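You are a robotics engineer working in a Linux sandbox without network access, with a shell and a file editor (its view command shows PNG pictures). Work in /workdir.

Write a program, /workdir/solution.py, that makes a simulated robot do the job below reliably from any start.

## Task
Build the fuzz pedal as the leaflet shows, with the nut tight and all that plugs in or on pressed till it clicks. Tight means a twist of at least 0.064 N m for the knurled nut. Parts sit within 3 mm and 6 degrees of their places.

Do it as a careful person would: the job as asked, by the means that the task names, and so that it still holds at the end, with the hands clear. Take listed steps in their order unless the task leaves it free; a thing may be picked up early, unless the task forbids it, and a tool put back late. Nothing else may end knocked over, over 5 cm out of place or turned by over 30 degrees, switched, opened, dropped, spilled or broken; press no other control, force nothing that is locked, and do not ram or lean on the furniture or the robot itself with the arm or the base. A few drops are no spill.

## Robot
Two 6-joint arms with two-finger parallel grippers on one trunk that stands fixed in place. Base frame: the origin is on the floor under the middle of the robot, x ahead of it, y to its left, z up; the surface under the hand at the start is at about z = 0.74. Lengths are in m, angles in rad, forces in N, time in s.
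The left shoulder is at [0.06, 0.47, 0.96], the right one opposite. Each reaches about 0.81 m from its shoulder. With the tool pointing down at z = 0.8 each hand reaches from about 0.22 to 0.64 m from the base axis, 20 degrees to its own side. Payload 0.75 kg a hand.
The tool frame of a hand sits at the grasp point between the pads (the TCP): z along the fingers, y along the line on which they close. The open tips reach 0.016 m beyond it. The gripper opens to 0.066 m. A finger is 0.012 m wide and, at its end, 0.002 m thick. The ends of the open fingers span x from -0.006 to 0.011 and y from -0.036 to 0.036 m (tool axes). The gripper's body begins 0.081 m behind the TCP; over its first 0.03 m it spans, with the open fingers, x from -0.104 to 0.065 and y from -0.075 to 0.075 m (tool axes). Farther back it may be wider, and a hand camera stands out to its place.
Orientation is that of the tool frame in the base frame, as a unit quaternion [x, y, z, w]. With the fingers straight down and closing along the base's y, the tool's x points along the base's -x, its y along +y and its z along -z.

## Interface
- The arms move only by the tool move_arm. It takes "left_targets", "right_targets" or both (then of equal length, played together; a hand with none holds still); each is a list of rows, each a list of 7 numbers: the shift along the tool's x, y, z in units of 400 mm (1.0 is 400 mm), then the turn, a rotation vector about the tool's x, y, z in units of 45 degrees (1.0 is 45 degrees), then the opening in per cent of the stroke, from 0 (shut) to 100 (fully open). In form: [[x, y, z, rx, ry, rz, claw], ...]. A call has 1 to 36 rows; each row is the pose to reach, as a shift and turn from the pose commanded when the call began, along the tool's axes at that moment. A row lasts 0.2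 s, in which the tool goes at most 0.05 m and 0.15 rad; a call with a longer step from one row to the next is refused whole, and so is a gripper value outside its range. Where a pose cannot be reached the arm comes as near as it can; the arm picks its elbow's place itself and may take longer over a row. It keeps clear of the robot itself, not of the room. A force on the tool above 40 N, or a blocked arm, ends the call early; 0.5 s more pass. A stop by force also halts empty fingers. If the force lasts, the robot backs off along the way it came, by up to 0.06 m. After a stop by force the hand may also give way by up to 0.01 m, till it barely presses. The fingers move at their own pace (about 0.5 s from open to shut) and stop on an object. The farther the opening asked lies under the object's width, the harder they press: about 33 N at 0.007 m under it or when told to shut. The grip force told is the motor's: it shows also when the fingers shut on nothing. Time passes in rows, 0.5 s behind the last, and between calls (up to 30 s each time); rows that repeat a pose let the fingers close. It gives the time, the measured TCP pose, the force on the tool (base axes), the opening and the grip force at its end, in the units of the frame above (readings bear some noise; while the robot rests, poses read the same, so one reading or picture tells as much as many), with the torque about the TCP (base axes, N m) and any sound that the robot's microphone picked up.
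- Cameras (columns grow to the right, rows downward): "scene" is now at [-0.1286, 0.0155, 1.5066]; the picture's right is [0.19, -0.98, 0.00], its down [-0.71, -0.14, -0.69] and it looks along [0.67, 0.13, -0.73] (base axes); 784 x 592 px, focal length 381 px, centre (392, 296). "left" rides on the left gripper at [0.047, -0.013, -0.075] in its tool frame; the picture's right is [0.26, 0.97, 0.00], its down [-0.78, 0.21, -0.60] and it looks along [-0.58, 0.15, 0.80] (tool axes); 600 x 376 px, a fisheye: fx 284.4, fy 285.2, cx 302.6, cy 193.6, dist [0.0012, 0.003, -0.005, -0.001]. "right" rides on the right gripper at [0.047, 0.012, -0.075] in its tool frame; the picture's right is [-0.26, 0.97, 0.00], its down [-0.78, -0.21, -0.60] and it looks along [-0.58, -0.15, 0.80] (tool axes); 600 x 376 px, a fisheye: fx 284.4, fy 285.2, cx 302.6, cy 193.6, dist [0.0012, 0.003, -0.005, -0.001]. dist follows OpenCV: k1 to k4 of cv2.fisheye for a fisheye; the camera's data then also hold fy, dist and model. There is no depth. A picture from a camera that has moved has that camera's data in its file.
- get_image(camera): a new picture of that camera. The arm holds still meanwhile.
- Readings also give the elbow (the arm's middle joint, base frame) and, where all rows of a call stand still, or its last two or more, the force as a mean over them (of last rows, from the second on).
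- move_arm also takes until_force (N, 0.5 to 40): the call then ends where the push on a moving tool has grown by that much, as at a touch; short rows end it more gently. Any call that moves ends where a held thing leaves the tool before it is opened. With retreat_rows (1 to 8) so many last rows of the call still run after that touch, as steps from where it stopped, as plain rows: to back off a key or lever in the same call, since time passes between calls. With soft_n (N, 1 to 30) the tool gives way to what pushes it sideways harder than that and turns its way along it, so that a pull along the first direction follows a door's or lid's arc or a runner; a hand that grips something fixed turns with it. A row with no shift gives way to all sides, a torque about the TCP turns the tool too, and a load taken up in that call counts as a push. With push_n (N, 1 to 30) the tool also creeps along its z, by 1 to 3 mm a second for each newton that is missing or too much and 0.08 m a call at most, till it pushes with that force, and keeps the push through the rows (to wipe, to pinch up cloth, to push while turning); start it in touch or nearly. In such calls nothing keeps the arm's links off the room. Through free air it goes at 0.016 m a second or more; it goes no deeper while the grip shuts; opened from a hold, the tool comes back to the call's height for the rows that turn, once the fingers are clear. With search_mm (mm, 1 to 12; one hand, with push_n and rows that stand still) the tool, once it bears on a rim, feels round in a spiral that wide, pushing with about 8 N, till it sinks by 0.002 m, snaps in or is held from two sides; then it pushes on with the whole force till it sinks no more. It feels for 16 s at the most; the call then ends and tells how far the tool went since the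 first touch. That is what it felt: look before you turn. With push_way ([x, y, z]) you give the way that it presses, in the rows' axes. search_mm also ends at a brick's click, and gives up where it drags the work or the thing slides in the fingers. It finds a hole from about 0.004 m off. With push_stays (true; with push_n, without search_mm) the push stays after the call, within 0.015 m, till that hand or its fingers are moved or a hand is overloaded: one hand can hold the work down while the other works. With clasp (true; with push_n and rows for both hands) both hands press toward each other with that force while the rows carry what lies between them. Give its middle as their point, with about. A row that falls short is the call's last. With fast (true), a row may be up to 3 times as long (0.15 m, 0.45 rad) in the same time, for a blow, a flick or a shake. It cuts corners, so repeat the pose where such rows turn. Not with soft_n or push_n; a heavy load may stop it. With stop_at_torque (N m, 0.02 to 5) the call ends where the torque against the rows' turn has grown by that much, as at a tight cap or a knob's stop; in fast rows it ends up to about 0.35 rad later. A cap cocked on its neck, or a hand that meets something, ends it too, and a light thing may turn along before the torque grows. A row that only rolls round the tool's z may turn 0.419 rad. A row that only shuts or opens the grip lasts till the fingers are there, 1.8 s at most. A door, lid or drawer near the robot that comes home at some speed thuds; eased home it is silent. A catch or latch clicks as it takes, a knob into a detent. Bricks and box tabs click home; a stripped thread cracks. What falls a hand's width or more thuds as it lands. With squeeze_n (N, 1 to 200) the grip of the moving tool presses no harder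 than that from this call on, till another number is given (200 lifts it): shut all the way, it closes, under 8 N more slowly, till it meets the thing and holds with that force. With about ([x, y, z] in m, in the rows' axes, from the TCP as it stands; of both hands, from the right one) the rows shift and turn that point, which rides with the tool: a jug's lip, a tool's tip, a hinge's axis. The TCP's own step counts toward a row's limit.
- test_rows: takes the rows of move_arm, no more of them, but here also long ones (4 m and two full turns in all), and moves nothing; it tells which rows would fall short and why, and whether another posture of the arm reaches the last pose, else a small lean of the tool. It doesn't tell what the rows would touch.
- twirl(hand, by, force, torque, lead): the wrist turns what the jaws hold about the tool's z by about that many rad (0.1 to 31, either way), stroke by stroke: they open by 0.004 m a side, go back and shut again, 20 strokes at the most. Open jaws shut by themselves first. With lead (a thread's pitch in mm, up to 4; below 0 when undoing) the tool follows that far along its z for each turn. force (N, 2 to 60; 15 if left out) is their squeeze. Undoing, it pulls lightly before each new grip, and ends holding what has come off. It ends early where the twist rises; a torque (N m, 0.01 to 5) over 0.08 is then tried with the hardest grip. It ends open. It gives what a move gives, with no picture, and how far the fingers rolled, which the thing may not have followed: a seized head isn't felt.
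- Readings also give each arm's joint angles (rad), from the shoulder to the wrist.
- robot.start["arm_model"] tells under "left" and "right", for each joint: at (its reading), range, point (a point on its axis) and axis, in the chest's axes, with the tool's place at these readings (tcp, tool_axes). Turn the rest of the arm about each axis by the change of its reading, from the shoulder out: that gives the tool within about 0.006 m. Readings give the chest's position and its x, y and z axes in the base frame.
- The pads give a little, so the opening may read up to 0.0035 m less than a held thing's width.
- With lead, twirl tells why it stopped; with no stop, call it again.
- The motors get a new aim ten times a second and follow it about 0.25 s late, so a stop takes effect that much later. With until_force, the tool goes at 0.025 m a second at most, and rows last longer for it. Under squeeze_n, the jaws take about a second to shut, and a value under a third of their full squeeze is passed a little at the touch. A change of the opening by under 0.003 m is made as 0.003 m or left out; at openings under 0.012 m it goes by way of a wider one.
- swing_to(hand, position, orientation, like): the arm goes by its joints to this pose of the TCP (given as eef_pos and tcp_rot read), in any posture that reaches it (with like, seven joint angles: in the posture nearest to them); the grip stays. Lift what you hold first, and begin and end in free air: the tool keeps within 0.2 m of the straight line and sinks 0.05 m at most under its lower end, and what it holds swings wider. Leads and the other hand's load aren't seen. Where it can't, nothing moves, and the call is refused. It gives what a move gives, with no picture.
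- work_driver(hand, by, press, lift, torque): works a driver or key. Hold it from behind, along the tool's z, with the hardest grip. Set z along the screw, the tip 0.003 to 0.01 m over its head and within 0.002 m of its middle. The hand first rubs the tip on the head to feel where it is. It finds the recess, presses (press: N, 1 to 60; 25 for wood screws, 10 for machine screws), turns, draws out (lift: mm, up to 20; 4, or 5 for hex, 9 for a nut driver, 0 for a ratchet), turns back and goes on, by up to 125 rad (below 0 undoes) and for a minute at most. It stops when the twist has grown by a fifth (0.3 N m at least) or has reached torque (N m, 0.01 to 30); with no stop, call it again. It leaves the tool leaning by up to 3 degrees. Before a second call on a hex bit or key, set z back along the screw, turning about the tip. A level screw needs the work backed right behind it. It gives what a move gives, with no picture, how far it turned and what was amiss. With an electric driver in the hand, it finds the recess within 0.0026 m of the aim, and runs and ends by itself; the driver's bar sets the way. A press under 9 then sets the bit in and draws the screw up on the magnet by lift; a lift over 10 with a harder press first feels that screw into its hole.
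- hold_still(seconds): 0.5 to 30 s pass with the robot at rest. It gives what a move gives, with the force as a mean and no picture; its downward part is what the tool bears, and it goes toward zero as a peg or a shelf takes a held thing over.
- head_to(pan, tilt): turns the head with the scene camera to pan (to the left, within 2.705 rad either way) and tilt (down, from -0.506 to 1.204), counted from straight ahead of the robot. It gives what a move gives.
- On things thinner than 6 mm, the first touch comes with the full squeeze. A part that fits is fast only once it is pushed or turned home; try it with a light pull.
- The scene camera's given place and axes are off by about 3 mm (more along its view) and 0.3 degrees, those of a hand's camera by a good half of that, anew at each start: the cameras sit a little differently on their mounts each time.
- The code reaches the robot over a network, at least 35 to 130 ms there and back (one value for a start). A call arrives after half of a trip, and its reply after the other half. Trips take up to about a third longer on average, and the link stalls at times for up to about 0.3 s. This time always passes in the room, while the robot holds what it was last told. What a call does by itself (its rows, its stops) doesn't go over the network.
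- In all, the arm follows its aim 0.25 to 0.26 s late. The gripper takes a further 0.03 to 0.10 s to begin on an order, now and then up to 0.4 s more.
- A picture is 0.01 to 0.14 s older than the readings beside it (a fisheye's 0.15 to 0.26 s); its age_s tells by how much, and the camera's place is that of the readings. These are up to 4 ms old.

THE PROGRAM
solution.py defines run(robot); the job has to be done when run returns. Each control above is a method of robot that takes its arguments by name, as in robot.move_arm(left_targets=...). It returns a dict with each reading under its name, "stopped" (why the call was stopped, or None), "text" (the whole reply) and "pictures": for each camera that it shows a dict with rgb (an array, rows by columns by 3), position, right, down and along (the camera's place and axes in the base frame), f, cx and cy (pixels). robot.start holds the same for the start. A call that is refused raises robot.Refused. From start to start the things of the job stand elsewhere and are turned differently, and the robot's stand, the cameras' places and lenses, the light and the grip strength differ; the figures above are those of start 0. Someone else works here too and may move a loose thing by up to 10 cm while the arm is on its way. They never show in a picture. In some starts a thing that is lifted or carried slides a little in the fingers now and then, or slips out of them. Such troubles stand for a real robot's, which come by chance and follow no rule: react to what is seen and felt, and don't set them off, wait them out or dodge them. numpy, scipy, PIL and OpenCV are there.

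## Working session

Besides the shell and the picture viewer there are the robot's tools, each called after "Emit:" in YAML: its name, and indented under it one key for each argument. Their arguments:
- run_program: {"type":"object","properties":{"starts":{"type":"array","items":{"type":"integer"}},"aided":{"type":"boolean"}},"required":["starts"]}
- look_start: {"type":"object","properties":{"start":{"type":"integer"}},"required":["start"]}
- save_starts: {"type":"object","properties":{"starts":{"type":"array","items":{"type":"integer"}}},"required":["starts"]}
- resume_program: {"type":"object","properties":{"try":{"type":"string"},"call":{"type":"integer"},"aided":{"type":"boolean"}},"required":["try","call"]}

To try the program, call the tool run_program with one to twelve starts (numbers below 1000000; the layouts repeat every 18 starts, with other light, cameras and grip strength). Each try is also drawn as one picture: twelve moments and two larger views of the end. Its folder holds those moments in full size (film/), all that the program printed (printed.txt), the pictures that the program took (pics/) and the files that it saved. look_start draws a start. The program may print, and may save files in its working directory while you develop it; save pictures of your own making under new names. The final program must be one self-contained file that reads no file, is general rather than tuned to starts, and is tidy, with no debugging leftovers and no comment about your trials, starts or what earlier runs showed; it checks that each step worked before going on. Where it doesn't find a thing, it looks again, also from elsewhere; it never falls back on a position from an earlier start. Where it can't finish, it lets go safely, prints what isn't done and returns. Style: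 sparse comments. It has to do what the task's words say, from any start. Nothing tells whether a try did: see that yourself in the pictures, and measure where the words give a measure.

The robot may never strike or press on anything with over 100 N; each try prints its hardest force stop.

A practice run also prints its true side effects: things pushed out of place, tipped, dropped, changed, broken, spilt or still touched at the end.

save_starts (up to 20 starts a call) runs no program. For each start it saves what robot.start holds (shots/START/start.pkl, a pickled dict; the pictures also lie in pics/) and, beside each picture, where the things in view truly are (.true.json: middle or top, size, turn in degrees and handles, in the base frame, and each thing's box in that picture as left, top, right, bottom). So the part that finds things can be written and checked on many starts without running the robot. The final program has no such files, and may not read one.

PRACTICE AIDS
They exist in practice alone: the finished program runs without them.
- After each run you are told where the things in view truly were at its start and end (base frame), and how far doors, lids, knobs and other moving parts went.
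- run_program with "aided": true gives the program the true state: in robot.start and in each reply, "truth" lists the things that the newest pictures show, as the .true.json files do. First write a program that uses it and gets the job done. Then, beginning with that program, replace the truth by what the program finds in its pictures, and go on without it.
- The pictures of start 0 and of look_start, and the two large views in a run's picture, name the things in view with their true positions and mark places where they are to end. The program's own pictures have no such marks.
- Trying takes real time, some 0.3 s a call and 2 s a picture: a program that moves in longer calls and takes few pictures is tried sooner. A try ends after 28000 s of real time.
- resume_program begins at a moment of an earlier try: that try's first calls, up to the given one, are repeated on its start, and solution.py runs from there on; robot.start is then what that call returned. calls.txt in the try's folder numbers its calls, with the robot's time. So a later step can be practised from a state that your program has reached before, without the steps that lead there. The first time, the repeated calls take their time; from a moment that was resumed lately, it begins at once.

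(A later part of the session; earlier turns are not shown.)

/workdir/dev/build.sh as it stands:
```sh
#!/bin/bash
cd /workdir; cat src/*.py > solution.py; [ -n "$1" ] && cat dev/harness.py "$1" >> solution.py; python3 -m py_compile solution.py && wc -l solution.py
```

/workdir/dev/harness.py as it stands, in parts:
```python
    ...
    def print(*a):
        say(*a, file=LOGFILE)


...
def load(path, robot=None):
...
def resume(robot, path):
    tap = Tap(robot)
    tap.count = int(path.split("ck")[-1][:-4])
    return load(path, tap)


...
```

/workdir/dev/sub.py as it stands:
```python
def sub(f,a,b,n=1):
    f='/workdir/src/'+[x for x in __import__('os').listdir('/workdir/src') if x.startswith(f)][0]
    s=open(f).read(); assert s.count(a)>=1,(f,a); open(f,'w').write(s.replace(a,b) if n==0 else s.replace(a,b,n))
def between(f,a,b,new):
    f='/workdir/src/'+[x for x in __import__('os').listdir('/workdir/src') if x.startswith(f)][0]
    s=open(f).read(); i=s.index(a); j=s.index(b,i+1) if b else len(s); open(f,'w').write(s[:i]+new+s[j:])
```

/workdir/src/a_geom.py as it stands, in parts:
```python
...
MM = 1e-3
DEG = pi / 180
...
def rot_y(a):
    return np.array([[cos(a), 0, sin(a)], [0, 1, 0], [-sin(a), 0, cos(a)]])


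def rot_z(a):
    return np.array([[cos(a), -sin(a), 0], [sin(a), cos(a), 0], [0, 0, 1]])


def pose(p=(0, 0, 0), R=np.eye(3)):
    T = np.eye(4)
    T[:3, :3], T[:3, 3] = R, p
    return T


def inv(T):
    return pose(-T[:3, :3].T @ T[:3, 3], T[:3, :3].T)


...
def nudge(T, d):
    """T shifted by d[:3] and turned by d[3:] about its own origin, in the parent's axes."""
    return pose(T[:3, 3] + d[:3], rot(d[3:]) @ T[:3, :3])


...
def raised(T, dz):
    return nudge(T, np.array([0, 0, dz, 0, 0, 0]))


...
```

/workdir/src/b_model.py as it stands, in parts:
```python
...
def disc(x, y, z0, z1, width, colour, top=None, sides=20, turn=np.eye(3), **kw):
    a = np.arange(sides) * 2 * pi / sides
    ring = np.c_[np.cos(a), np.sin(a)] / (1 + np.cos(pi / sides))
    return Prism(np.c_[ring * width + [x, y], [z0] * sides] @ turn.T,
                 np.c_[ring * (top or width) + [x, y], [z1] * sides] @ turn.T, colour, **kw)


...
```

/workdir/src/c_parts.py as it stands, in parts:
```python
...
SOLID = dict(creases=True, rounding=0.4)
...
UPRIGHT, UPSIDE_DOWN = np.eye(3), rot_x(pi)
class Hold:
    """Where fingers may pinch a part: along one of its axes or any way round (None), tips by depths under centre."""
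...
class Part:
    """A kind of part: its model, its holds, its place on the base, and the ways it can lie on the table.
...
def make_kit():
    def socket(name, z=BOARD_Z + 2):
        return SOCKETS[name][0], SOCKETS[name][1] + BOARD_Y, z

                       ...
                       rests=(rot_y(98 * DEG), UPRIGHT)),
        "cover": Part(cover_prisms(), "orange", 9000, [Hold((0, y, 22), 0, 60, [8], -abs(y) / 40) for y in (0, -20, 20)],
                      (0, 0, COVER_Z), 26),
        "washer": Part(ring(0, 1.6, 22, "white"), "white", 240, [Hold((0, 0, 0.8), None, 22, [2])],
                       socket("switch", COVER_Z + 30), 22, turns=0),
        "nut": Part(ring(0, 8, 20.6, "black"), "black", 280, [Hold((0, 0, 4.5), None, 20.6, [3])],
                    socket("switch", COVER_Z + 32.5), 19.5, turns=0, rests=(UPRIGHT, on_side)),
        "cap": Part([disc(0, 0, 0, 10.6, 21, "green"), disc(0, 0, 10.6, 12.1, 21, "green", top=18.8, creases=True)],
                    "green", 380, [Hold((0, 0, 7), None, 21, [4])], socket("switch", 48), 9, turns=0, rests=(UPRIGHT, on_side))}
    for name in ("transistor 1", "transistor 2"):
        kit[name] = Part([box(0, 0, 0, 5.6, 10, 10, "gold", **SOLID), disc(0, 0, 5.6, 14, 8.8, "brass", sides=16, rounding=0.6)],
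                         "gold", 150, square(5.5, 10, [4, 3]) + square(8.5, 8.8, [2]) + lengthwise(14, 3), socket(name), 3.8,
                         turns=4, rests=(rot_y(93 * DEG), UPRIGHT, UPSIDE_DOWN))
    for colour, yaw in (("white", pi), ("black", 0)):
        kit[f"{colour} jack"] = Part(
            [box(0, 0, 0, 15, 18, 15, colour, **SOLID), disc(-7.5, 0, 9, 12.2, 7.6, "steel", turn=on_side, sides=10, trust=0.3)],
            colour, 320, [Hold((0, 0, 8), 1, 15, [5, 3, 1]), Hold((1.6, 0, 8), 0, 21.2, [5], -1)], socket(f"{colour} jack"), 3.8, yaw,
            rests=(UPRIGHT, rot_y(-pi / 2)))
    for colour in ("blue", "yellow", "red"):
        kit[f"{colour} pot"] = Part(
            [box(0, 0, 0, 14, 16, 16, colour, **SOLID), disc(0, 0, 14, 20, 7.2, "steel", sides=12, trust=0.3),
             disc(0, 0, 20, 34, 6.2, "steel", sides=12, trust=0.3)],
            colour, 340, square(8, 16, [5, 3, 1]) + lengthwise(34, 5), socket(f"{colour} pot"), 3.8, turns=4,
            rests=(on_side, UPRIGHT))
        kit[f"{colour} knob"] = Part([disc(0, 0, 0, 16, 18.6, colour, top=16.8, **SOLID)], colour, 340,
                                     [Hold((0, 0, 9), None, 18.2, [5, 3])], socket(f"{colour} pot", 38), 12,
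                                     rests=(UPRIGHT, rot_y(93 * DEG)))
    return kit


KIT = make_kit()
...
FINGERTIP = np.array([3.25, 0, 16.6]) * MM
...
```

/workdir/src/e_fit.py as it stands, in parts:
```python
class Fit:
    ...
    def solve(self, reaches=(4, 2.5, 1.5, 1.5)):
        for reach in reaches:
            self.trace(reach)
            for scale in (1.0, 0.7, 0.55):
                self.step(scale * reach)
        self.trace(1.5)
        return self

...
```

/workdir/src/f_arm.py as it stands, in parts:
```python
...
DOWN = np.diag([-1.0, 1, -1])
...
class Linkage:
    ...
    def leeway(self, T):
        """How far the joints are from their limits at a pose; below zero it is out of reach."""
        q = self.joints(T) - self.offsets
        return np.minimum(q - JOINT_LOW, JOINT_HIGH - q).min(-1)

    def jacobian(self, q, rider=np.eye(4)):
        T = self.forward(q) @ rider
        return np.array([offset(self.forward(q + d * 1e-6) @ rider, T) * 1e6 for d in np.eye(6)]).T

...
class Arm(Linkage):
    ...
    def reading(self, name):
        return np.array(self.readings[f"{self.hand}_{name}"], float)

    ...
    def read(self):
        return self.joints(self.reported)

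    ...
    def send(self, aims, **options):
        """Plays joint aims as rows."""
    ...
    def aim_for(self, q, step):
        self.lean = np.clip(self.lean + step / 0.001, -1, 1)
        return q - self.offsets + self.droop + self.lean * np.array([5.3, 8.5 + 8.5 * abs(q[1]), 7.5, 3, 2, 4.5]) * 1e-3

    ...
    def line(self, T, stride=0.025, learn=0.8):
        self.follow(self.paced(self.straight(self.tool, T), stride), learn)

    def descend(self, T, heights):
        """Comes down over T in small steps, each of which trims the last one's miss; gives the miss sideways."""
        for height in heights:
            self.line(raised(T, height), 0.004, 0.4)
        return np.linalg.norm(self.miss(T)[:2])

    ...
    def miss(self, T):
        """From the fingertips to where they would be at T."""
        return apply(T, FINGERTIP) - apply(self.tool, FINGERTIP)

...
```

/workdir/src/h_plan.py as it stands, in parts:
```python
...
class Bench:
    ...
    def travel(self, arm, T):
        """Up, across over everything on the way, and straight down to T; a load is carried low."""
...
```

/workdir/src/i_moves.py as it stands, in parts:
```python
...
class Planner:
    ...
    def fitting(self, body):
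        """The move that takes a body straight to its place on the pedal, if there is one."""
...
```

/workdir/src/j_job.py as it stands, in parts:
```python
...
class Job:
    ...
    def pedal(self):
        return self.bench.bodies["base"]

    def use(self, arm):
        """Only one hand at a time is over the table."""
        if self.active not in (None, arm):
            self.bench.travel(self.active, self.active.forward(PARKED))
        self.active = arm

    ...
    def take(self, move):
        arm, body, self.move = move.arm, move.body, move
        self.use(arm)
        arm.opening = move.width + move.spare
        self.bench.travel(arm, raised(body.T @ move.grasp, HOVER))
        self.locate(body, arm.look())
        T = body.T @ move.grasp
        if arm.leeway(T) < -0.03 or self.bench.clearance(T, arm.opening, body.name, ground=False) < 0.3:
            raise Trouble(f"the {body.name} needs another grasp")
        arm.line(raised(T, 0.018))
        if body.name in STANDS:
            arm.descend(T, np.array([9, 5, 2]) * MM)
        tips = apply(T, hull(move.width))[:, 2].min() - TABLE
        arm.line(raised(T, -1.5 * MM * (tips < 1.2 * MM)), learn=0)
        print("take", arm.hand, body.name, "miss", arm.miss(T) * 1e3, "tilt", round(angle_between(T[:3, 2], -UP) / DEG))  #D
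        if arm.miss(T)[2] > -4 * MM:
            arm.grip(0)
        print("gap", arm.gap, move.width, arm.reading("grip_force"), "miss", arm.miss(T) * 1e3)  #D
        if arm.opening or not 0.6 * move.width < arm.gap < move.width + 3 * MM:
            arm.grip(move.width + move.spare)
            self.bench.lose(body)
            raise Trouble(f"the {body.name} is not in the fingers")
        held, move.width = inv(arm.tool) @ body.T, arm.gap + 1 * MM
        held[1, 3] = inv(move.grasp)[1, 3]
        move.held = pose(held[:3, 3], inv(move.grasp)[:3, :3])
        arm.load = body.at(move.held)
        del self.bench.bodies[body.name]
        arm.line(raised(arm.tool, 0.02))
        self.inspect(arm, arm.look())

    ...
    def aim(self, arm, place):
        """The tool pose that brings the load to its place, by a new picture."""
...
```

View /workdir/pics/m.png

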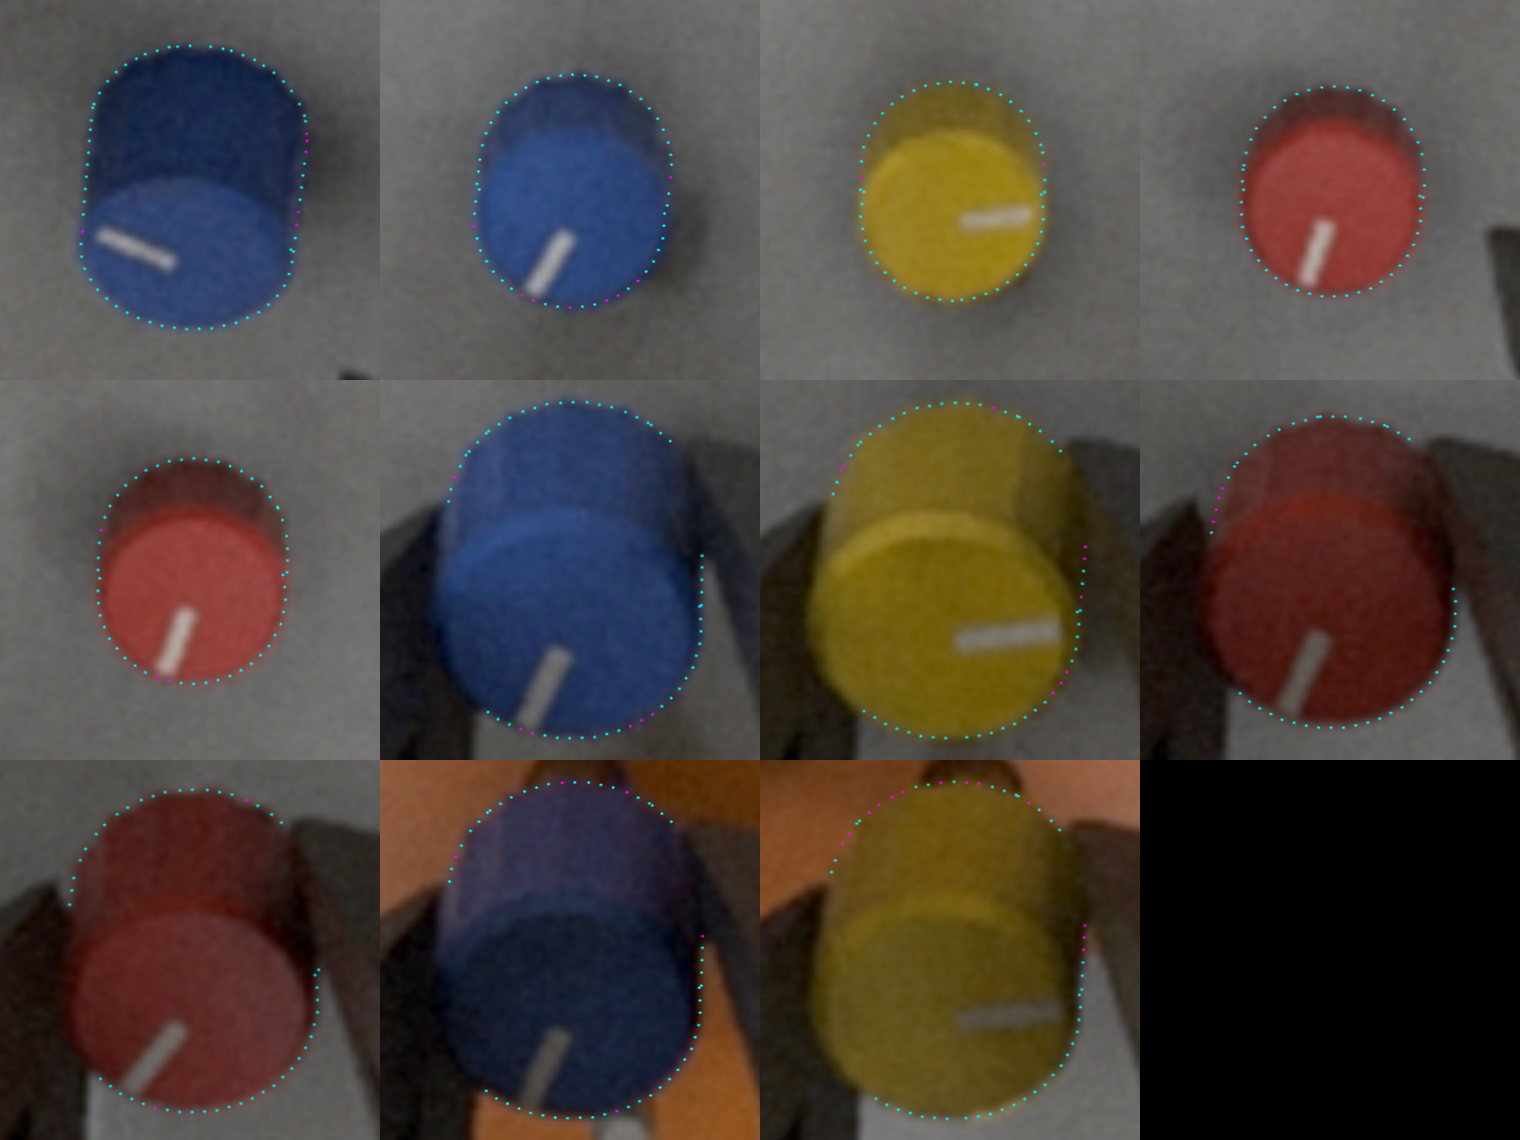

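```bash
cd /workdir && export OMP_NUM_THREADS=1 && python3 - <<'E'
exec(open('/workdir/dev/sub.py').read())
sub('c','''Part([disc(0, 0, 0, 16, 18.6, colour, top=16.8, **SOLID)], colour, 340,
                                     [Hold((0, 0, 9), None, 18.2, [5, 3])], socket(f"{colour} pot", 38), 12,
                                     rests=(UPRIGHT, rot_y(93 * DEG)))''','''Part(
            [disc(0, 0, 0, 15.2, 18.6, colour, top=16.9), disc(0, 0, 15.2, 16, 16.9, colour, top=15.4)],
            colour, 340, [Hold((0, 0, 9), None, 18.2, [7, 5, 3])], socket(f"{colour} pot", 37), 13, rests=(UPRIGHT, rot_y(93 * DEG)))''')
sub('c','socket("switch", 48), 9, turns=0','socket("switch", 51), 6, turns=0')
sub('j','''        arm.line(raised(T, -1.5 * MM * (tips < 1.2 * MM)), learn=0)
''','''        goal = raised(T, -1.5 * MM * (tips < 1.2 * MM))
        arm.line(goal, learn=0)
        if -4 * MM < arm.miss(T)[2] < -1 * MM:
            arm.line(raised(goal, arm.miss(T)[2]), learn=0)
''')
E
cat > dev/x9.py <<'E'
def run(robot):
    job=resume(robot,'/workdir/runs/043_start14/ck826.pkl'); job.planner.parts.update({k:v for k,v in KIT.items() if k!='base'})
    name='yellow knob'; job.bench.bodies[name].model=KIT[name].model
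    move=job.planner.fitting(job.bench.bodies[name]); job.take(move); arm=move.arm
    place=inv(job.pedal.T)@move.goal; entry=KIT[name].entry
    job.bench.travel(arm, raised(job.pedal.T @ place @ inv(arm.load.T), entry + 0.016))
    for d in [(0,0),(1,0),(-1,0),(0,1),(0,-1),(2,0),(-2,0),(0,2),(0,-2),(3,0),(0,3),(0,-3),(-3,0)]:
        print('=== offset',d)
        arm.line(raised(job.aim(arm, place), entry + 0.009), 0.005)
        T0=job.aim(arm, place); T=T0@pose([d[0]*MM,d[1]*MM,0]); R=T0[:3,:3]
        def st(tag):
            m=-arm.miss(T0)*1e3; print('   >>',tag,(m@R)[:2],round(m[2],1),arm.reading('ft_force')@R)
        arm.descend(T, entry + np.array([6.5, 4, 2]) * MM); st('above')
        for h in (0,-2,-4):
            arm.line(raised(T, entry+h*MM), 0.002, learn=0); st(h)
        arm.line(raised(T, entry + 0.006), 0.003, learn=0)
        arm.line(raised(T, entry + 0.014), 0.005, learn=0)
E
dev/build.sh dev/x9.py
```

```text
1988 solution.py
```

Emit:
resume_program:
  try: "043_start14"
  call: 826

```text
start 14: the program ran to its end; ended at 1511 s after 152 calls; force stops 0; side effects: fz knob yellow is still touched; picture: runs/044_start14/film.png
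truly, at the start (base frame, m): pedal base middle [0.448, -0.029, 0.75], turned -95.0 degrees; pedal cover middle [0.45, -0.141, 0.755], turned -92.0 degrees; switch washer middle [0.509, -0.262, 0.754], turned -95.0 degrees; circuit board middle [0.476, 0.102, 0.756], turned -90.0 degrees; pedal battery middle [0.286, 0.044, 0.748], turned -92.0 degrees; transistor middle [0.531, 0.194, 0.745], turned 131.0 degrees; transistor middle [0.61, 0.267, 0.745], turned 57.0 degrees; white jack socket middle [0.515, 0.037, 0.747], turned -37.0 degrees; black jack socket middle [0.577, -0.106, 0.747], turned -117.0 degrees; red potentiometer middle [0.33, 0.216, 0.748], turned -110.0 degrees; yellow potentiometer middle [0.349, 0.061, 0.748], turned 174.0 degrees; blue potentiometer middle [0.38, 0.16, 0.748], turned -167.0 degrees; foot switch middle [0.337, -0.152, 0.748], turned -78.0 degrees; knurled nut middle [0.341, -0.257, 0.744], turned 126.0 degrees; red knob middle [0.453, -0.27, 0.748], turned -64.0 degrees; yellow knob middle [0.356, -0.205, 0.748], turned -82.0 degrees
truly, at the end (base frame, m): pedal cover middle [0.425, -0.077, 0.76], turned 70.0 degrees; switch washer middle [0.445, -0.084, 0.776], turned -150.0 degrees; red potentiometer middle [0.369, -0.07, 0.773], turned -111.0 degrees; yellow potentiometer middle [0.379, -0.045, 0.773], turned -110.0 degrees; knurled nut middle [0.445, -0.084, 0.782], turned -141.0 degrees; red knob middle [0.453, -0.27, 0.748], turned -64.0 degrees; yellow knob middle [0.379, -0.042, 0.811], turned 71.0 degrees; blue knob middle [0.396, -0.066, 0.785], turned 67.0 degrees; switch topper middle [0.445, -0.084, 0.797], turned -142.0 degrees; thumb nut middle [0.424, 0.602, 0.906], turned -90.0 degrees; guard cage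 middle [0.424, 0.67, 0.857], turned -90.0 degrees; parts rest middle [0.479, 0.094, 0.746], turned -89.0 degrees; valve shield middle [0.424, 0.67, 0.838], turned -90.0 degrees; scrap tray middle [0.377, 0.442, 0.755], turned -90.0 degrees; new valve middle [0.517, 0.475, 0.786], turned -90.0 degrees; thumb nut middle [0.424, 0.738, 0.906], turned -90.0 degrees
```

```bash
cd /workdir && grep -v "sight base\|load on" runs/044*/log.txt | cut -c1-150 | sed 's/  note [0-9]* inspect/   i/; s/yellow knob score//'
```

```text
  note 0 locate  0.73 d [ 0.15  0.69 -0.1 ] [-0.24 -0.34 -0.06]
take right yellow knob miss [1.99 2.1  2.14] tilt 0
gap 0.0174 0.0182 32.8 miss [2.28 1.9  2.14]
   i True  0.66 d [0.29 0.07 0.04] [ 0.07 -0.16 -0.17]
=== offset (0, 0)
   i True  0.63 d [0.44 0.23 0.  ] [0.37 0.05 0.11]
   i True  0.62 d [0.38 0.26 0.02] [ 0.37  0.   -0.12]
   >> above [-0.31  0.42] 15.6 [-0.81 -0.93 -1.42]
   >> 0 [-0.16 -0.5 ] 13.3 [ 0.7   0.9  -1.69]
   >> -2 [-0.34 -0.36] 13.1 [-1.48  0.27 -3.7 ]
   >> -4 [0.   0.15] 8.7 [-0.2   0.47 -1.49]
=== offset (1, 0)
   i True  0.66 d [0.34 0.21 0.02] [ 0.38 -0.01 -0.05]
   i True  0.64 d [0.42 0.21 0.01] [ 0.42  0.02 -0.01]
   >> above [1.93 0.14] 14.3 [-0.98 -1.3  -1.43]
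   >> 0 [1.5  0.65] 13.5 [ 5.59  2.17 -4.11]
   >> -2 [0.14 0.54] 11.8 [ 3.46  2.29 -3.03]
   >> -4 [-0.18  0.54] 8.0 [ 1.13  0.93 -2.47]
=== offset (-1, 0)
   i True  0.67 d [0.34 0.23 0.02] [ 0.41 -0.02 -0.11]
   i True  0.58 d [0.37 0.19 0.02] [ 0.34 -0.03  0.07]
   >> above [-2.44  1.42] 18.1 [ 5.24  3.87 -0.21]
   >> 0 [-2.61 -1.25] 14.8 [5.13 2.77 0.08]
   >> -2 [-1.73 -0.1 ] 12.0 [ 1.99  0.75 -1.08]
   >> -4 [-1.83 -0.08] 11.8 [-1.08  0.08 -4.81]
=== offset (0, 1)
   i True  0.70 d [0.31 0.15 0.02] [ 0.43 -0.   -0.15]
   i True  0.67 d [0.35 0.18 0.02] [ 0.34 -0.03 -0.04]
   >> above [0.04 2.69] 13.2 [ 1.64  1.54 -1.76]
   >> 0 [0.96 0.8 ] 13.1 [0.92 1.04 0.02]
   >> -2 [-0.2   0.55] 11.9 [ 2.15  0.52 -1.67]
   >> -4 [-0.36  0.35] 9.3 [ 0.81  0.47 -1.19]
=== offset (0, -1)
   i True  0.65 d [0.37 0.2  0.02] [ 0.38 -0.05  0.14]
   i True  0.67 d [0.39 0.18 0.02] [0.4  0.02 0.03]
   >> above [ 1.47 -0.64] 14.1 [ 5.87  3.22 -0.52]
   >> 0 [-0.25 -1.14] 13.9 [ 1.61  0.45 -1.98]
   >> -2 [-0.52 -0.9 ] 13.4 [-0.09 -0.03 -4.1 ]
   >> -4 [-0.62  0.18] 9.6 [-0.81  0.57 -1.  ]
=== offset (2, 0)
   i True  0.68 d [0.39 0.19 0.02] [ 0.39 -0.01 -0.08]
   i True  0.65 d [0.3  0.19 0.03] [ 0.38 -0.06 -0.04]
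   >> above [-0.15  0.13] 16.7 [0.96 0.32 1.71]
   >> 0 [1.12 1.31] 13.3 [-1.28 -0.46 -2.12]
   >> -2 [1.61 0.79] 13.3 [ 5.91  3.95 -2.2 ]
   >> -4 [-0.01 -0.5 ] 12.0 [-0.75  0.9  -3.99]
=== offset (-2, 0)
   i True  0.62 d [0.47 0.2  0.01] [ 0.29  0.03 -0.1 ]
   i True  0.67 d [0.34 0.19 0.02] [ 0.34 -0.06 -0.12]
   >> above [-1.59  0.65] 14.7 [-5.   -1.43  1.16]
   >> 0 [-0.67  0.72] 11.8 [ 3.67  1.95 -0.96]
   >> -2 [-1.15  0.48] 11.7 [-1.16 -1.03 -7.22]
   >> -4 [-1.05  0.47] 11.7 [ 4.69  1.95 -6.05]
=== offset (0, 2)
   i True  0.65 d [0.38 0.15 0.02] [ 0.35 -0.02  0.03]
   i True  0.66 d [0.4  0.17 0.01] [0.34 0.01 0.2 ]
   >> above [0.21 2.77] 15.0 [-6.06 -3.11  0.95]
   >> 0 [0.82 2.5 ] 13.1 [-0.59  0.15 -4.1 ]
   >> -2 [0.82 2.5 ] 13.0 [ 3.7   2.31 -4.46]
   >> -4 [0.43 2.32] 12.9 [  1.48  -0.88 -12.01]
=== offset (0, -2)
   i True  0.67 d [0.32 0.18 0.02] [ 0.29 -0.06  0.24]
   i True  0.64 d [0.37 0.1  0.01] [ 0.42  0.01 -0.01]
   >> above [ 0.67 -2.36] 14.6 [-2.65 -1.94  2.26]
   >> 0 [ 0.28 -2.36] 14.1 [-0.83 -0.76 -1.22]
   >> -2 [-0.83 -2.82] 13.8 [ 3.44  1.16 -5.67]
   >> -4 [-0.95 -2.76] 13.5 [  3.39   0.23 -10.38]
=== offset (3, 0)
   i True  0.70 d [0.26 0.06 0.  ] [ 0.11 -0.02  0.05]
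   i True  0.66 d [0.24 0.07 0.  ] [0.13 0.01 0.03]
   >> above [3.33 0.61] 14.8 [6.27 3.76 0.17]
   >> 0 [ 2.28 -0.96] 13.8 [-1.52  1.19 -3.3 ]
   >> -2 [ 2.04 -0.9 ] 13.6 [-1.03 -0.87 -7.51]
   >> -4 [ 1.87 -0.99] 13.6 [ 0.87 -0.44 -9.7 ]
=== offset (0, 3)
   i True  0.63 d [ 0.31  0.05 -0.01] [0.13 0.03 0.25]
   i True  0.64 d [0.27 0.05 0.  ] [0.19 0.01 0.11]
   >> above [-0.22  3.77] 14.6 [ 0.24  0.18 -1.8 ]
   >> 0 [-0.22  3.77] 12.9 [ 0.05  0.85 -4.69]
   >> -2 [-0.4   3.61] 12.9 [-2.56  0.3  -8.91]
   >> -4 [-0.5   3.63] 12.8 [ 2.15  1.88 -9.27]
=== offset (0, -3)
   i True  0.67 d [0.27 0.01 0.01] [ 0.21 -0.02  0.09]
   i True  0.67 d [ 0.31  0.01 -0.  ] [0.17 0.01 0.04]
   >> above [ 0.02 -2.89] 15.7 [-4.02 -1.06 -0.63]
   >> 0 [ 0.75 -2.12] 13.5 [ 0.4   0.41 -6.99]
   >> -2 [ 0.47 -2.21] 13.4 [  0.52   0.44 -10.89]
   >> -4 [-0.51 -3.26] 13.3 [ 6.77  4.04 -7.32]
=== offset (-3, 0)
   i True  0.69 d [0.25 0.04 0.  ] [ 0.16 -0.01  0.14]
   i True  0.63 d [ 0.35  0.   -0.01] [0.14 0.04 0.36]
   >> above [-2.72  0.27] 15.0 [ 4.67  3.32 -0.86]
   >> 0 [-3.2  -0.02] 13.6 [ 4.06  1.31 -3.18]
   >> -2 [-3.3  -0.02] 13.5 [-0.29  0.62 -8.2 ]
   >> -4 [-3.43 -0.15] 13.4 [ 0.49 -0.2  -9.1 ]
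```

```bash
cd /workdir && export OMP_NUM_THREADS=1 && cat > dev/x9.py <<'E'
def creep(self, T, gain=0.8):
    q=self.read+self.offsets
    J=self.jacobian(q,pose(FINGERTIP)); miss=self.miss(T)
    step=np.linalg.solve(J,[0,0,min(miss[2],0),0,0,0])
    step[3:]+=gain*np.linalg.solve(J[[0,1,5],3:],[miss[0],miss[1],0])
    before=self.aim_for(q,0*step)
    aim=self.aim+self.aim_for(q+step,step)-before
    self.send([aim,aim])
def run(robot):
    job=resume(robot,'/workdir/runs/043_start14/ck826.pkl')
    rng=np.random.default_rng(0)
    for arm,p,yaw in ((job.arms[1],[0.38,-0.04,0.85],70),(job.arms[1],[0.35,-0.2,0.85],0),(job.arms[0],[0.42,0.05,0.85],-100)):
        job.use(arm)
        T0=pose(p,rot_z(yaw*DEG)@DOWN)
        if arm.leeway(T0)<0: T0=pose(p,DOWN)
        job.bench.travel(arm,raised(T0,0.016))
        for mode in 'ab':
          print('==',arm.hand,mode,arm.read)
          for i in range(5):
            T=nudge(T0,np.r_[rng.normal(size=2)*1e-3,0,0,0,0])
            arm.line(raised(T,0.009),0.005)
            out=[-arm.miss(raised(T,0.009))]
            for h in (6.5,4,2,0.5,-1):
                if mode=='a': arm.line(raised(T,h*MM),0.004,0.4)
                else: creep(arm,raised(T,h*MM))
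                out.append(-arm.miss(raised(T,h*MM)))
            print(' | '.join('%4.1f %4.1f %4.1f'%tuple(o*1e3) for o in out))
            arm.line(raised(T,0.014),0.005,learn=0)
E
dev/build.sh dev/x9.py
```

```text
1999 solution.py
```

Emit:
resume_program:
  try: "043_start14"
  call: 826

```text
start 14: the program ran to its end; ended at 1588 s after 214 calls; force stops 0; side effects: none; picture: runs/045_start14/film.png
truly, at the start (base frame, m): pedal base middle [0.448, -0.029, 0.75], turned -95.0 degrees; pedal cover middle [0.45, -0.141, 0.755], turned -92.0 degrees; switch washer middle [0.509, -0.262, 0.754], turned -95.0 degrees; circuit board middle [0.476, 0.102, 0.756], turned -90.0 degrees; pedal battery middle [0.286, 0.044, 0.748], turned -92.0 degrees; transistor middle [0.531, 0.194, 0.745], turned 131.0 degrees; transistor middle [0.61, 0.267, 0.745], turned 57.0 degrees; white jack socket middle [0.515, 0.037, 0.747], turned -37.0 degrees; black jack socket middle [0.577, -0.106, 0.747], turned -117.0 degrees; red potentiometer middle [0.33, 0.216, 0.748], turned -110.0 degrees; yellow potentiometer middle [0.349, 0.061, 0.748], turned 174.0 degrees; blue potentiometer middle [0.38, 0.16, 0.748], turned -167.0 degrees; foot switch middle [0.337, -0.152, 0.748], turned -78.0 degrees; knurled nut middle [0.341, -0.257, 0.744], turned 126.0 degrees; red knob middle [0.453, -0.27, 0.748], turned -64.0 degrees; yellow knob middle [0.356, -0.205, 0.748], turned -82.0 degrees
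truly, at the end (base frame, m): pedal base middle [0.426, -0.074, 0.75], turned 67.0 degrees; pedal cover middle [0.426, -0.074, 0.76], turned 67.0 degrees; knurled nut middle [0.447, -0.083, 0.782], turned -144.0 degrees; red knob middle [0.453, -0.27, 0.748], turned -64.0 degrees; yellow knob middle [0.356, -0.205, 0.748], turned -82.0 degrees; blue knob middle [0.399, -0.062, 0.785], turned 65.0 degrees; switch topper middle [0.447, -0.083, 0.797], turned -145.0 degrees; parts rest middle [0.479, 0.094, 0.746], turned -89.0 degrees; black block middle [0.409, -0.463, 0.795], turned -90.0 degrees; red block middle [0.337, -0.535, 0.783], turned -86.0 degrees; teal block middle [0.409, -0.535, 0.77], turned -94.0 degrees; red block middle [0.481, -0.463, 0.783], turned -92.0 degrees; yellow block middle [0.337, -0.463, 0.758], turned -89.0 degrees; red block middle [0.553, -0.463, 0.783], turned -91.0 degrees; yellow block middle [0.553, -0.535, 0.758], turned -88.0 degrees; diffuser board middle [0.454, -0.69, 0.762], turned -90.0 degrees
```

```bash
cd /workdir && cat runs/045*/log.txt
```

```text
== right a [ 0.93  0.74  1.09  0.03  1.3  -0.28]
-0.5  0.4 -0.1 |  1.0  0.6  1.9 |  1.2  0.8  1.2 | -0.7 -0.1  0.6 |  0.8 -0.8 -0.5 |  0.7  0.6  0.2
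-0.3  0.7  0.6 | -0.6  0.2  1.2 |  1.1 -0.7  0.8 |  0.7 -1.2  0.0 |  0.2 -0.9 -1.5 |  0.0  0.7 -0.6
 0.8  0.9  1.4 | -0.8  0.5 -0.1 | -1.0 -0.2 -0.6 | -0.7  0.1  0.3 | -0.4 -0.1 -0.1 | -0.4 -0.1 -0.4
-0.4 -0.3 -1.4 |  0.1 -0.1 -0.8 |  1.0  0.1 -0.5 |  0.6 -0.3  0.4 |  0.3 -0.6  0.9 |  0.4 -0.1  0.7
 0.1  0.6  1.7 | -0.1 -2.0 -1.0 |  0.2  1.0  0.1 | -0.1  0.8  1.1 | -0.9 -0.6 -1.2 | -0.3 -0.3 -1.0
== right b [ 0.92  0.73  1.11  0.03  1.29 -0.27]
 0.0 -1.4 -0.7 |  0.4  0.4 -0.2 | -0.3 -0.0 -1.0 | -0.8 -0.8 -1.1 | -0.4 -1.9 -2.2 | -0.0  0.3 -0.7
 0.7  1.2  1.3 | -0.2  0.6 -1.2 |  0.0 -0.9 -1.5 | -0.7  0.5 -0.5 | -0.8  0.3  0.8 |  1.4 -0.7  1.0
 0.4 -0.5 -0.9 |  0.5 -0.3 -0.0 |  0.2 -0.6 -0.0 |  0.2 -0.6 -0.8 | -0.4  0.1  0.4 | -1.2  0.8  0.5
 0.8  0.7  1.3 | -2.3 -1.2 -1.6 | -0.8 -0.7 -3.3 | -1.1 -0.9 -1.5 | -0.8 -0.5 -0.1 |  1.6  0.9  1.4
-1.2 -1.8 -1.0 |  0.3  0.6 -0.2 |  0.3 -0.1  0.5 | -0.7  0.0 -0.5 | -0.4  0.3  0.1 |  1.2 -1.6 -1.4
== right a [0.75 0.3  1.84 0.04 0.98 0.77]
 0.4 -0.4  0.5 |  0.5 -0.9 -0.1 | -1.3  0.7  0.1 | -1.0 -0.0  0.1 |  0.2 -1.5  0.1 |  0.3 -0.5 -0.8
-0.9  1.0  0.7 | -1.2 -0.9 -1.5 |  1.2 -0.0  0.5 |  1.3  0.5 -0.0 |  0.6  0.4 -0.2 |  0.2  0.3  0.5
 1.1 -0.4  0.1 |  0.1  0.2  0.3 |  0.4 -0.2  0.3 | -1.0 -0.0 -0.2 | -0.9 -0.5 -0.5 | -0.2 -0.2  0.1
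-0.0 -0.4  0.1 |  0.4 -0.4 -0.2 | -0.5 -0.1  0.0 | -0.1 -0.8 -0.4 |  0.3  0.1 -0.4 |  0.5  0.7  0.4
-0.7 -0.0  0.3 |  0.2  0.8 -0.0 |  0.4  0.3  0.4 |  0.5  0.2 -0.5 | -0.9  0.6 -0.8 |  1.0 -0.3  0.2
== right b [0.74 0.3  1.85 0.04 0.97 0.76]
 0.2 -0.6  0.4 |  0.5  0.1 -0.0 | -0.5  0.7  0.4 | -0.2 -0.6  0.2 |  0.7  0.4 -0.4 | -0.4 -0.5 -0.8
 0.3 -0.6 -0.6 | -0.0  1.8  0.6 | -0.4 -0.5  0.1 | -0.3 -0.6 -1.3 | -0.9 -0.9 -0.4 | -0.5 -0.1 -1.1
-1.1  0.7  0.6 |  0.6 -0.4 -0.6 | -0.6 -0.2  0.4 |  0.1 -0.8 -0.7 |  0.0 -0.3  0.5 |  0.1 -0.3 -0.1
 0.5 -0.2  0.2 | -0.3  1.2  0.2 |  0.5  0.1 -1.2 | -0.1 -0.4 -0.2 | -0.1 -0.1  0.8 | -0.6 -0.6  0.8
 1.2  1.1 -0.0 |  0.5 -0.1  0.4 | -0.6 -1.1 -1.3 | -1.0 -1.5 -1.1 | -2.2 -0.3 -0.6 |  1.5  1.1  0.7
== left a [ 0.84  0.82  0.95  0.05  1.4  -0.9 ]
 3.4  2.9  0.2 | -1.9 -0.7 -1.0 | -0.1  0.7 -0.6 |  0.4  0.4 -0.8 | -0.5  1.0 -1.7 |  0.2  0.4  0.1
 0.3 -1.0  0.6 |  0.5  0.3 -1.6 | -0.4  1.4  1.0 | -0.4  1.1 -2.0 | -0.2  0.5 -0.7 | -0.0  0.9  0.9
-1.7 -0.1 -1.5 |  1.8  0.6 -1.3 |  1.3 -1.9  3.8 | -1.2  0.1 -1.7 |  0.5 -0.4  1.0 |  1.2 -0.7 -1.1
 1.7 -0.4  2.7 | -2.7  1.0 -2.2 | -1.1  0.8 -1.5 |  0.3  0.7  0.0 |  0.2  0.0  0.0 | -0.0  0.4  0.2
 0.7 -1.9  1.5 | -1.2  0.9 -2.0 |  1.4  1.3  0.3 | -1.2 -0.4 -2.1 |  0.7 -0.1  0.1 |  0.4  1.1 -0.3
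== left b [ 0.83  0.81  0.96  0.06  1.4  -0.9 ]
 0.7 -0.5  2.3 | -0.9 -0.0 -0.4 |  0.6  0.2 -0.8 | -1.5 -1.1  0.1 |  0.2 -0.3 -0.5 | -0.2 -0.1 -0.4
-1.0 -0.8  1.9 | -0.7  2.7 -4.8 |  0.4  0.4 -3.1 |  0.3  0.5 -1.3 |  0.2  0.6  0.0 | -0.2 -0.8 -0.4
 0.9  0.8 -1.4 | -1.8 -0.0 -1.8 | -1.1  0.2 -3.2 | -1.7  1.1 -1.2 | -0.6  1.4 -0.3 |  0.1 -2.5  1.5
-1.6  1.5 -1.6 |  1.0  0.1 -2.2 | -0.4 -0.3 -0.0 |  0.8  1.1  0.8 |  0.1 -0.2 -2.1 |  0.1 -0.1 -1.0
-1.3 -0.5 -2.2 | -0.1 -1.5  0.0 | -0.3  0.6  0.0 | -0.5  0.6  1.7 | -0.9  1.0 -1.2 |  1.0 -1.2 -0.6
```

```bash
cd /workdir && cat runs/*/log.txt runs/*/printed.txt 2>/dev/null | grep -o "heard:.*" | cut -c1-90 | sort | uniq -c | sort -rn | head -20; cat runs/*/log.txt runs/*/printed.txt 2>/dev/null | grep "^   \[[0-9]* " | sed 's/^   \[[0-9]* //; s/[0-9.-]\+/N/g' | cut -c1-140 | sort | uniq -c | sort -rn | head -30; grep -h "ENTER\|PRESS\|=====\|heard" runs/03[0-3]*/log.txt runs/03[0-3]*/printed.txt 2>/dev/null | cut -c1-100 | head -90
```

```text
     21 heard: snap
     12 heard: pop
      2 heard: snap, snap
     21 move_arm] heard: snap
     12 move_arm] heard: pop
     11 move_arm] right hand out of reach, approached as far as the arm can: row N (row N: the arm would meet the robot's body; short by N m and N r
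     10 move_arm] the right wrist leant on something, up to N N
      3 twirl] fingers rolled: N | strokes: N
      3 move_arm] the left tool went since the first touch: [N, N, N]
      3 move_arm] stopped in row N (right hand): the held thing left the tool; the commanded pose is now the measured one
      2 move_arm] stopped in row N (left hand): the held thing left the tool; the commanded pose is now the measured one
      2 move_arm] heard: snap, snap
      1 twirl] fingers rolled: N | strokes: N | stopped: the twist at the wrist rose to the torque asked for
      1 move_arm] right hand out of reach, approached as far as the arm can: row N (row N: joint N at its end (N is at the shoulder); short by N m a
      1 move_arm] left hand out of reach, approached as far as the arm can: row N (row N: joint N at its end (N is at the shoulder); short by N m an
===== battery
ENTER [ 0.45 -0.21  6.93] [1.73 0.93 4.78] [-0.6 -0.7  7.4]
PRESS 8 [1.73 0.94 4.48] [ 2.8  3.6 11.5]
PRESS 14 [-0.37 -0.38 -0.2 ] [ 2.8  3.6 11.4]
   [104 move_arm] heard: snap
PRESS 20 [-0.09 -0.05 -2.28] [ 4.3  3.6 19.7]
===== board
ENTER [-0.28 -0.48  7.45] [ 0.35 -0.95  1.94] [-0.8  0.3  6. ]
PRESS 8 [ 0.35 -0.74  1.85] [-2.4  3.4 11.1]
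PRESS 14 [ 0.23 -0.59  1.52] [ 2.6 -3.6 17.1]
   [127 move_arm] heard: snap
PRESS 20 [ 0.04 -0.56  1.02] [ 2.6 -4.5 23.3]
===== transistor 1
ENTER [0.17 0.96 4.58] [0.17 0.3  2.29] [1.3 0.7 6.7]
PRESS 8 [0.34 0.67 1.5 ] [ 3.7 -5.9 13. ]
PRESS 14 [0.21 0.84 1.01] [-3.   0.2 18.1]
   [182 move_arm] heard: snap
PRESS 20 [ 0.21  2.02 -0.03] [-1.4 -1.5 22.2]
===== transistor 2
ENTER [0.36 0.16 5.1 ] [ 0.33 -0.62  2.9 ] [-1.5  4.1  6.1]
PRESS 8 [ 0.44 -0.47  2.65] [ 0.4 -0.6 10.7]
   [256 move_arm] heard: snap
PRESS 14 [ 0.39 -0.1   1.23] [-0.7 -2.  16.3]
===== black jack
ENTER [ 1.63  0.02 14.5 ] [ 1.5   0.94 13.58] [-1.9 -5.1 24.5]
PRESS 8 [ 1.33  0.86 13.56] [-1.8 -3.6 18.1]
ENTER [-0.03 -0.57  5.54] [0.26 0.06 1.03] [-1.3 -1.6  6.1]
PRESS 8 [0.38 0.09 0.62] [ 0.   0.8 13.2]
   [366 move_arm] heard: snap
PRESS 14 [ 0.03  0.09 -0.76] [ 0.1  3.  15. ]
===== white jack
ENTER [-0.52  0.07  4.75] [0.07 0.94 2.56] [-1.3 -2.7  7.9]
PRESS 8 [-0.17  0.52  1.55] [-0.5 -0.6 11.4]
   [409 move_arm] heard: snap
PRESS 14 [-0.11  0.31  0.88] [ 2.1  3.  14.9]
===== blue pot
ENTER [-0.24 -0.27  5.29] [0.04 1.04 1.19] [-2.6 -4.2  3.4]
PRESS 8 [-0.21  1.07  0.76] [ 1.6  1.  10.5]
   [451 move_arm] heard: snap
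PRESS 14 [-0.1   0.77 -0.4 ] [ 3.3  2.1 14.7]
===== yellow pot
ENTER [-0.72 -0.71  4.6 ] [0.4  0.1  1.22] [-4.2 -2.5  4.1]
PRESS 8 [0.2  0.2  0.62] [ 1.4  2.6 14.1]
   [486 move_arm] heard: snap
PRESS 14 [-0.15  0.2  -0.3 ] [-1.5 -0.9 17.2]
===== red pot
ENTER [-0.79 -0.31  4.36] [-0.14  0.87  0.05] [-0.9  0.1  3.5]
   [520 move_arm] heard: snap
PRESS 8 [-0.51  0.81 -1.27] [-1.2  1.6 11. ]
   [523 move_arm] heard: pop
   [524 move_arm] heard: snap
===== switch
ENTER [ 0.26 -0.33  6.51] [0.8  0.08 1.17] [-1.5 -2.7  3.1]
PRESS 8 [ 0.8  -0.02  0.77] [-1.4 -1.3  9.5]
   [555 move_arm] heard: snap
PRESS 14 [ 0.63  0.23 -0.55] [ 0.2  1.4 14.8]
===== cover
```

```bash
cd /workdir && ls runs/041*; tail -50 runs/041*/log.txt | cut -c1-200; ls runs/041*/*.py 2>/dev/null
```

```text
calls.txt
ck769.pkl
film
film.png
im0000.png
im0001.png
im0002.png
im0003.png
log.pkl
log.txt
note0.pkl
note1.pkl
note2.pkl
note3.pkl
pics
printed.txt
solution.py
truth0.pkl
truth1.pkl
truth2.pkl
truth3.pkl
  note 0 on base score 0.00 d [0. 0. 0.] [0. 0. 0.]
     [('pe', 0.76, 67.0, 0), ('fo', 0.778, 68.0, 0), ('kn', 0.784, -11.0, 0)]
down tcp [ 0.7 -0.6  5.7] tilt [0.3 0.3] lag 6.8 q5 -0.78 Fz 1.3 Mz 0.06 gap 0.0305 0.1
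   nut in tool [ 2.532  0.79  22.303] 0.6163001501280553
grip tcp [-0.1 -0.4  5.5] tilt [ 0.3 -0.1] lag 2.2 q5 -0.78 Fz 2.5 Mz 0.0 gap 0.0193 32.9
press tcp [-0.5 -0.1  5. ] tilt [0.2 0.1] lag 1.8 q5 -0.78 Fz 7.9 Mz -0.01 gap 0.019 33.1
  roll tcp [-0.1 -0.4 -0.3] tilt [ 0.2 -0.2] lag 12.0 q5 -0.26 Fz 9.4 Mz 0.09 gap 0.019 33.1
  roll tcp [-0.7 -0.2 -0.3] tilt [ 0.1 -0.3] lag 8.2 q5 0.26 Fz 8.9 Mz 0.07 gap 0.019 33.1
  roll tcp [-0.6  0.2 -0.4] tilt [ 0.  -0.4] lag 5.7 q5 0.78 Fz 8.4 Mz 0.09 gap 0.019 33.1
open tcp [ 1.3 -2.9  6.1] tilt [-0.3 -0.4] lag 0.2 q5 0.78 Fz -1.0 Mz -0.01 gap 0.0302 0.0
  note 1 on base score 0.00 d [0. 0. 0.] [0. 0. 0.]
     [('pe', 0.76, 67.0, 0), ('fo', 0.778, 66.0, 0), ('kn', 0.783, -105.0, 0)]
down tcp [ 0.7 -0.2  4.5] tilt [-0.1  0. ] lag 4.1 q5 -0.78 Fz 1.3 Mz 0.03 gap 0.0302 0.0
   nut in tool [ 2.746  0.63  21.054] 0.6167168056783098
grip tcp [ 0.4 -0.2  4.2] tilt [-0.1  0. ] lag 3.7 q5 -0.78 Fz 4.5 Mz -0.02 gap 0.0199 32.4
press tcp [ 0.2 -0.3  3.9] tilt [-0.1  0.1] lag 0.3 q5 -0.78 Fz 9.0 Mz -0.04 gap 0.0199 33.0
  roll tcp [-0.3 -0.1  0. ] tilt [-0.2 -0. ] lag 2.4 q5 -0.66 Fz 7.8 Mz 0.06 gap 0.0199 33.0
  roll tcp [-0.5  0.  -0.2] tilt [-0.1  0.1] lag 9.9 q5 -0.53 Fz 11.8 Mz 0.07 gap 0.0199 33.0
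  roll tcp [-0.7 -0.4 -0.1] tilt [-0.1 -0.2] lag 4.0 q5 -0.4 Fz 8.3 Mz 0.15 gap 0.0199 32.6
  roll tcp [-0.8 -0.2 -0.4] tilt [-0.2 -0.1] lag 9.0 q5 -0.27 Fz 8.3 Mz 0.18 gap 0.0199 32.8
  roll tcp [-0.9 -0.2 -0.5] tilt [-0.1 -0.1] lag 7.7 q5 -0.14 Fz 8.4 Mz 0.13 gap 0.0199 32.6
  roll tcp [-0.8 -0.2 -0.9] tilt [-0.2 -0. ] lag 4.3 q5 -0.01 Fz 8.0 Mz 0.08 gap 0.0193 33.7
  roll tcp [-1.1 -0.2 -1.4] tilt [-0.3 -0.1] lag 10.2 q5 0.12 Fz 6.8 Mz 0.21 gap 0.019 32.6
  roll tcp [-1.3 -0.1 -1.5] tilt [-0.3 -0.1] lag 8.1 q5 0.14 Fz 9.3 Mz 0.18 gap 0.019 32.8
  roll tcp [-1.3 -0.  -1.5] tilt [-0.2 -0.1] lag 7.0 q5 0.16 Fz 7.6 Mz 0.17 gap 0.019 33.0
  roll tcp [-1.4 -0.  -1.5] tilt [-0.4 -0.1] lag 13.5 q5 0.18 Fz 7.5 Mz 0.16 gap 0.019 32.7
  roll tcp [-1.3  0.  -1.6] tilt [-0.3 -0.1] lag 8.1 q5 0.2 Fz 9.1 Mz 0.18 gap 0.019 33.4
  roll tcp [-1.2  0.1 -1.6] tilt [-0.4 -0.2] lag 8.3 q5 0.22 Fz 11.0 Mz 0.16 gap 0.019 33.1
  roll tcp [-1.2  0.2 -1.8] tilt [-0.2 -0.2] lag 9.2 q5 0.24 Fz 11.0 Mz 0.21 gap 0.019 33.2
open tcp [ 1.7 -1.3  2.6] tilt [-0.2  0.1] lag -0.7 q5 0.24 Fz -0.4 Mz -0.02 gap 0.0302 0.0
  note 2 on base score 0.00 d [0. 0. 0.] [0. 0. 0.]
     [('pe', 0.76, 67.0, 0), ('fo', 0.778, 66.0, 0), ('kn', 0.783, -145.0, 0)]
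  note 3 on base score 0.00 d [0. 0. 0.] [0. 0. 0.]
     [('pe', 0.76, 67.0, 0), ('fo', 0.778, 66.0, 0), ('kn', 0.783, -145.0, 0)]
== checkpoint 769 stroke t=1239.5 real=29
runs/041_start14/solution.py
```

```bash
cd /workdir && for r in 041 040 038; do echo "#### $r"; awk '/^def side_view/{f=1} f' runs/$r*/solution.py | tail -n +8 | tail -48; done; cat runs/040*/log.txt | cut -c1-170 | tail -45
```

```text
#### 041
def run(robot):
    job=resume(robot,'/workdir/runs/038_start14/ck722.pkl'); arm=job.active
    arm.line(raised(arm.tool,0.03),learn=0)
    side_view(job,arm,'a')
    turn=np.eye(6)[5]*arm.side
    for i,(h,n) in enumerate([(5,3),(5,12),(5,12),(5,12)]):
        axis=apply(job.pedal.T,KIT['nut'].place[:3,3])
        q=arm.joints(pose(axis,DOWN)); q[5]=-0.8*arm.side
        R=arm.forward(q)[:3,:3]
        arm.opening=0.03; job.bench.travel(arm,pose(axis-R@[0.003,0,0.0466],R))
        v=arm.look(); s=fit_resting([v],job.pedal,[],(6,4,2.5,1.5))
        axis=apply(job.pedal.T,KIT['nut'].place[:3,3]); T=pose(axis-R@[0.003,0,0.0166],R)
        arm.line(raised(T,h*MM+0.012))
        arm.descend(T,(np.array([8,5,2,0])+h)*MM); state(arm,T,'down'); print('   nut in tool',apply(inv(arm.tool),axis)*1e3, s)
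        arm.opening=0; arm.send([arm.aim]*2,squeeze_n=200); state(arm,T,'grip')
        arm.press(6); state(arm,T,'press')
        base=arm.aim; q0=arm.read+arm.offsets; T0=arm.tool; over=0; angle=0
        centre=apply(T0,[0.003,0,0.0166])
        while angle<0.5*pi-.01:
            angle+=0.02 if over else 0.5*pi/n
            P=pose(centre,rot_z(-angle))@pose(-centre)@T0
            a=base+arm.joints(raised(P,-angle/2/pi*0.00075))-q0
            arm.send([a,a]); state(arm,P,'  roll')
            if over or arm.reading('moment')[2]>0.2: over+=1
            if over>6: break
        arm.lean=np.zeros(6); arm.send([arm.read+arm.droop*[1,1,1,1,1,0]]*2)
        arm.grip(0.030); state(arm,T,'open')
        arm.line(raised(arm.tool,0.03),learn=0); seen(job,arm)
        if over: break
    side_view(job,arm,'b')
    checkpoint(job,'stroke')
#### 040
#### 038
down tcp [0.3 0.5 3.8] tilt [-0.1 -0.2] lag -5.9 q5 -2.38 Fz 1.2 Mz 0.0 gap 0.0297 0.2
   nut in tool [ 1.676  0.456 20.381] 0.5484348048948594
grip tcp [0.5 0.8 3.8] tilt [-0.1 -0.2] lag -6.1 q5 -2.38 Fz 0.7 Mz -0.03 gap 0.0199 33.3
press tcp [0.7 1.  3.4] tilt [-0.1 -0.1] lag 0.5 q5 -2.38 Fz 10.3 Mz -0.04 gap 0.0199 32.5
  roll tcp [1.7 2.6 3.4] tilt [0.2 0.2] lag 8.8 q5 -0.82 Fz 5.9 Mz 0.05 gap 0.0199 33.3
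  roll tcp [-0.3  0.7  0.8] tilt [-0.4 -0.1] lag 8.1 q5 0.75 Fz 7.5 Mz 0.13 gap 0.019 33.2
   [734 move_arm] stopped in row 7 (right hand): the held thing left the tool; the commanded pose is now the measured one
```

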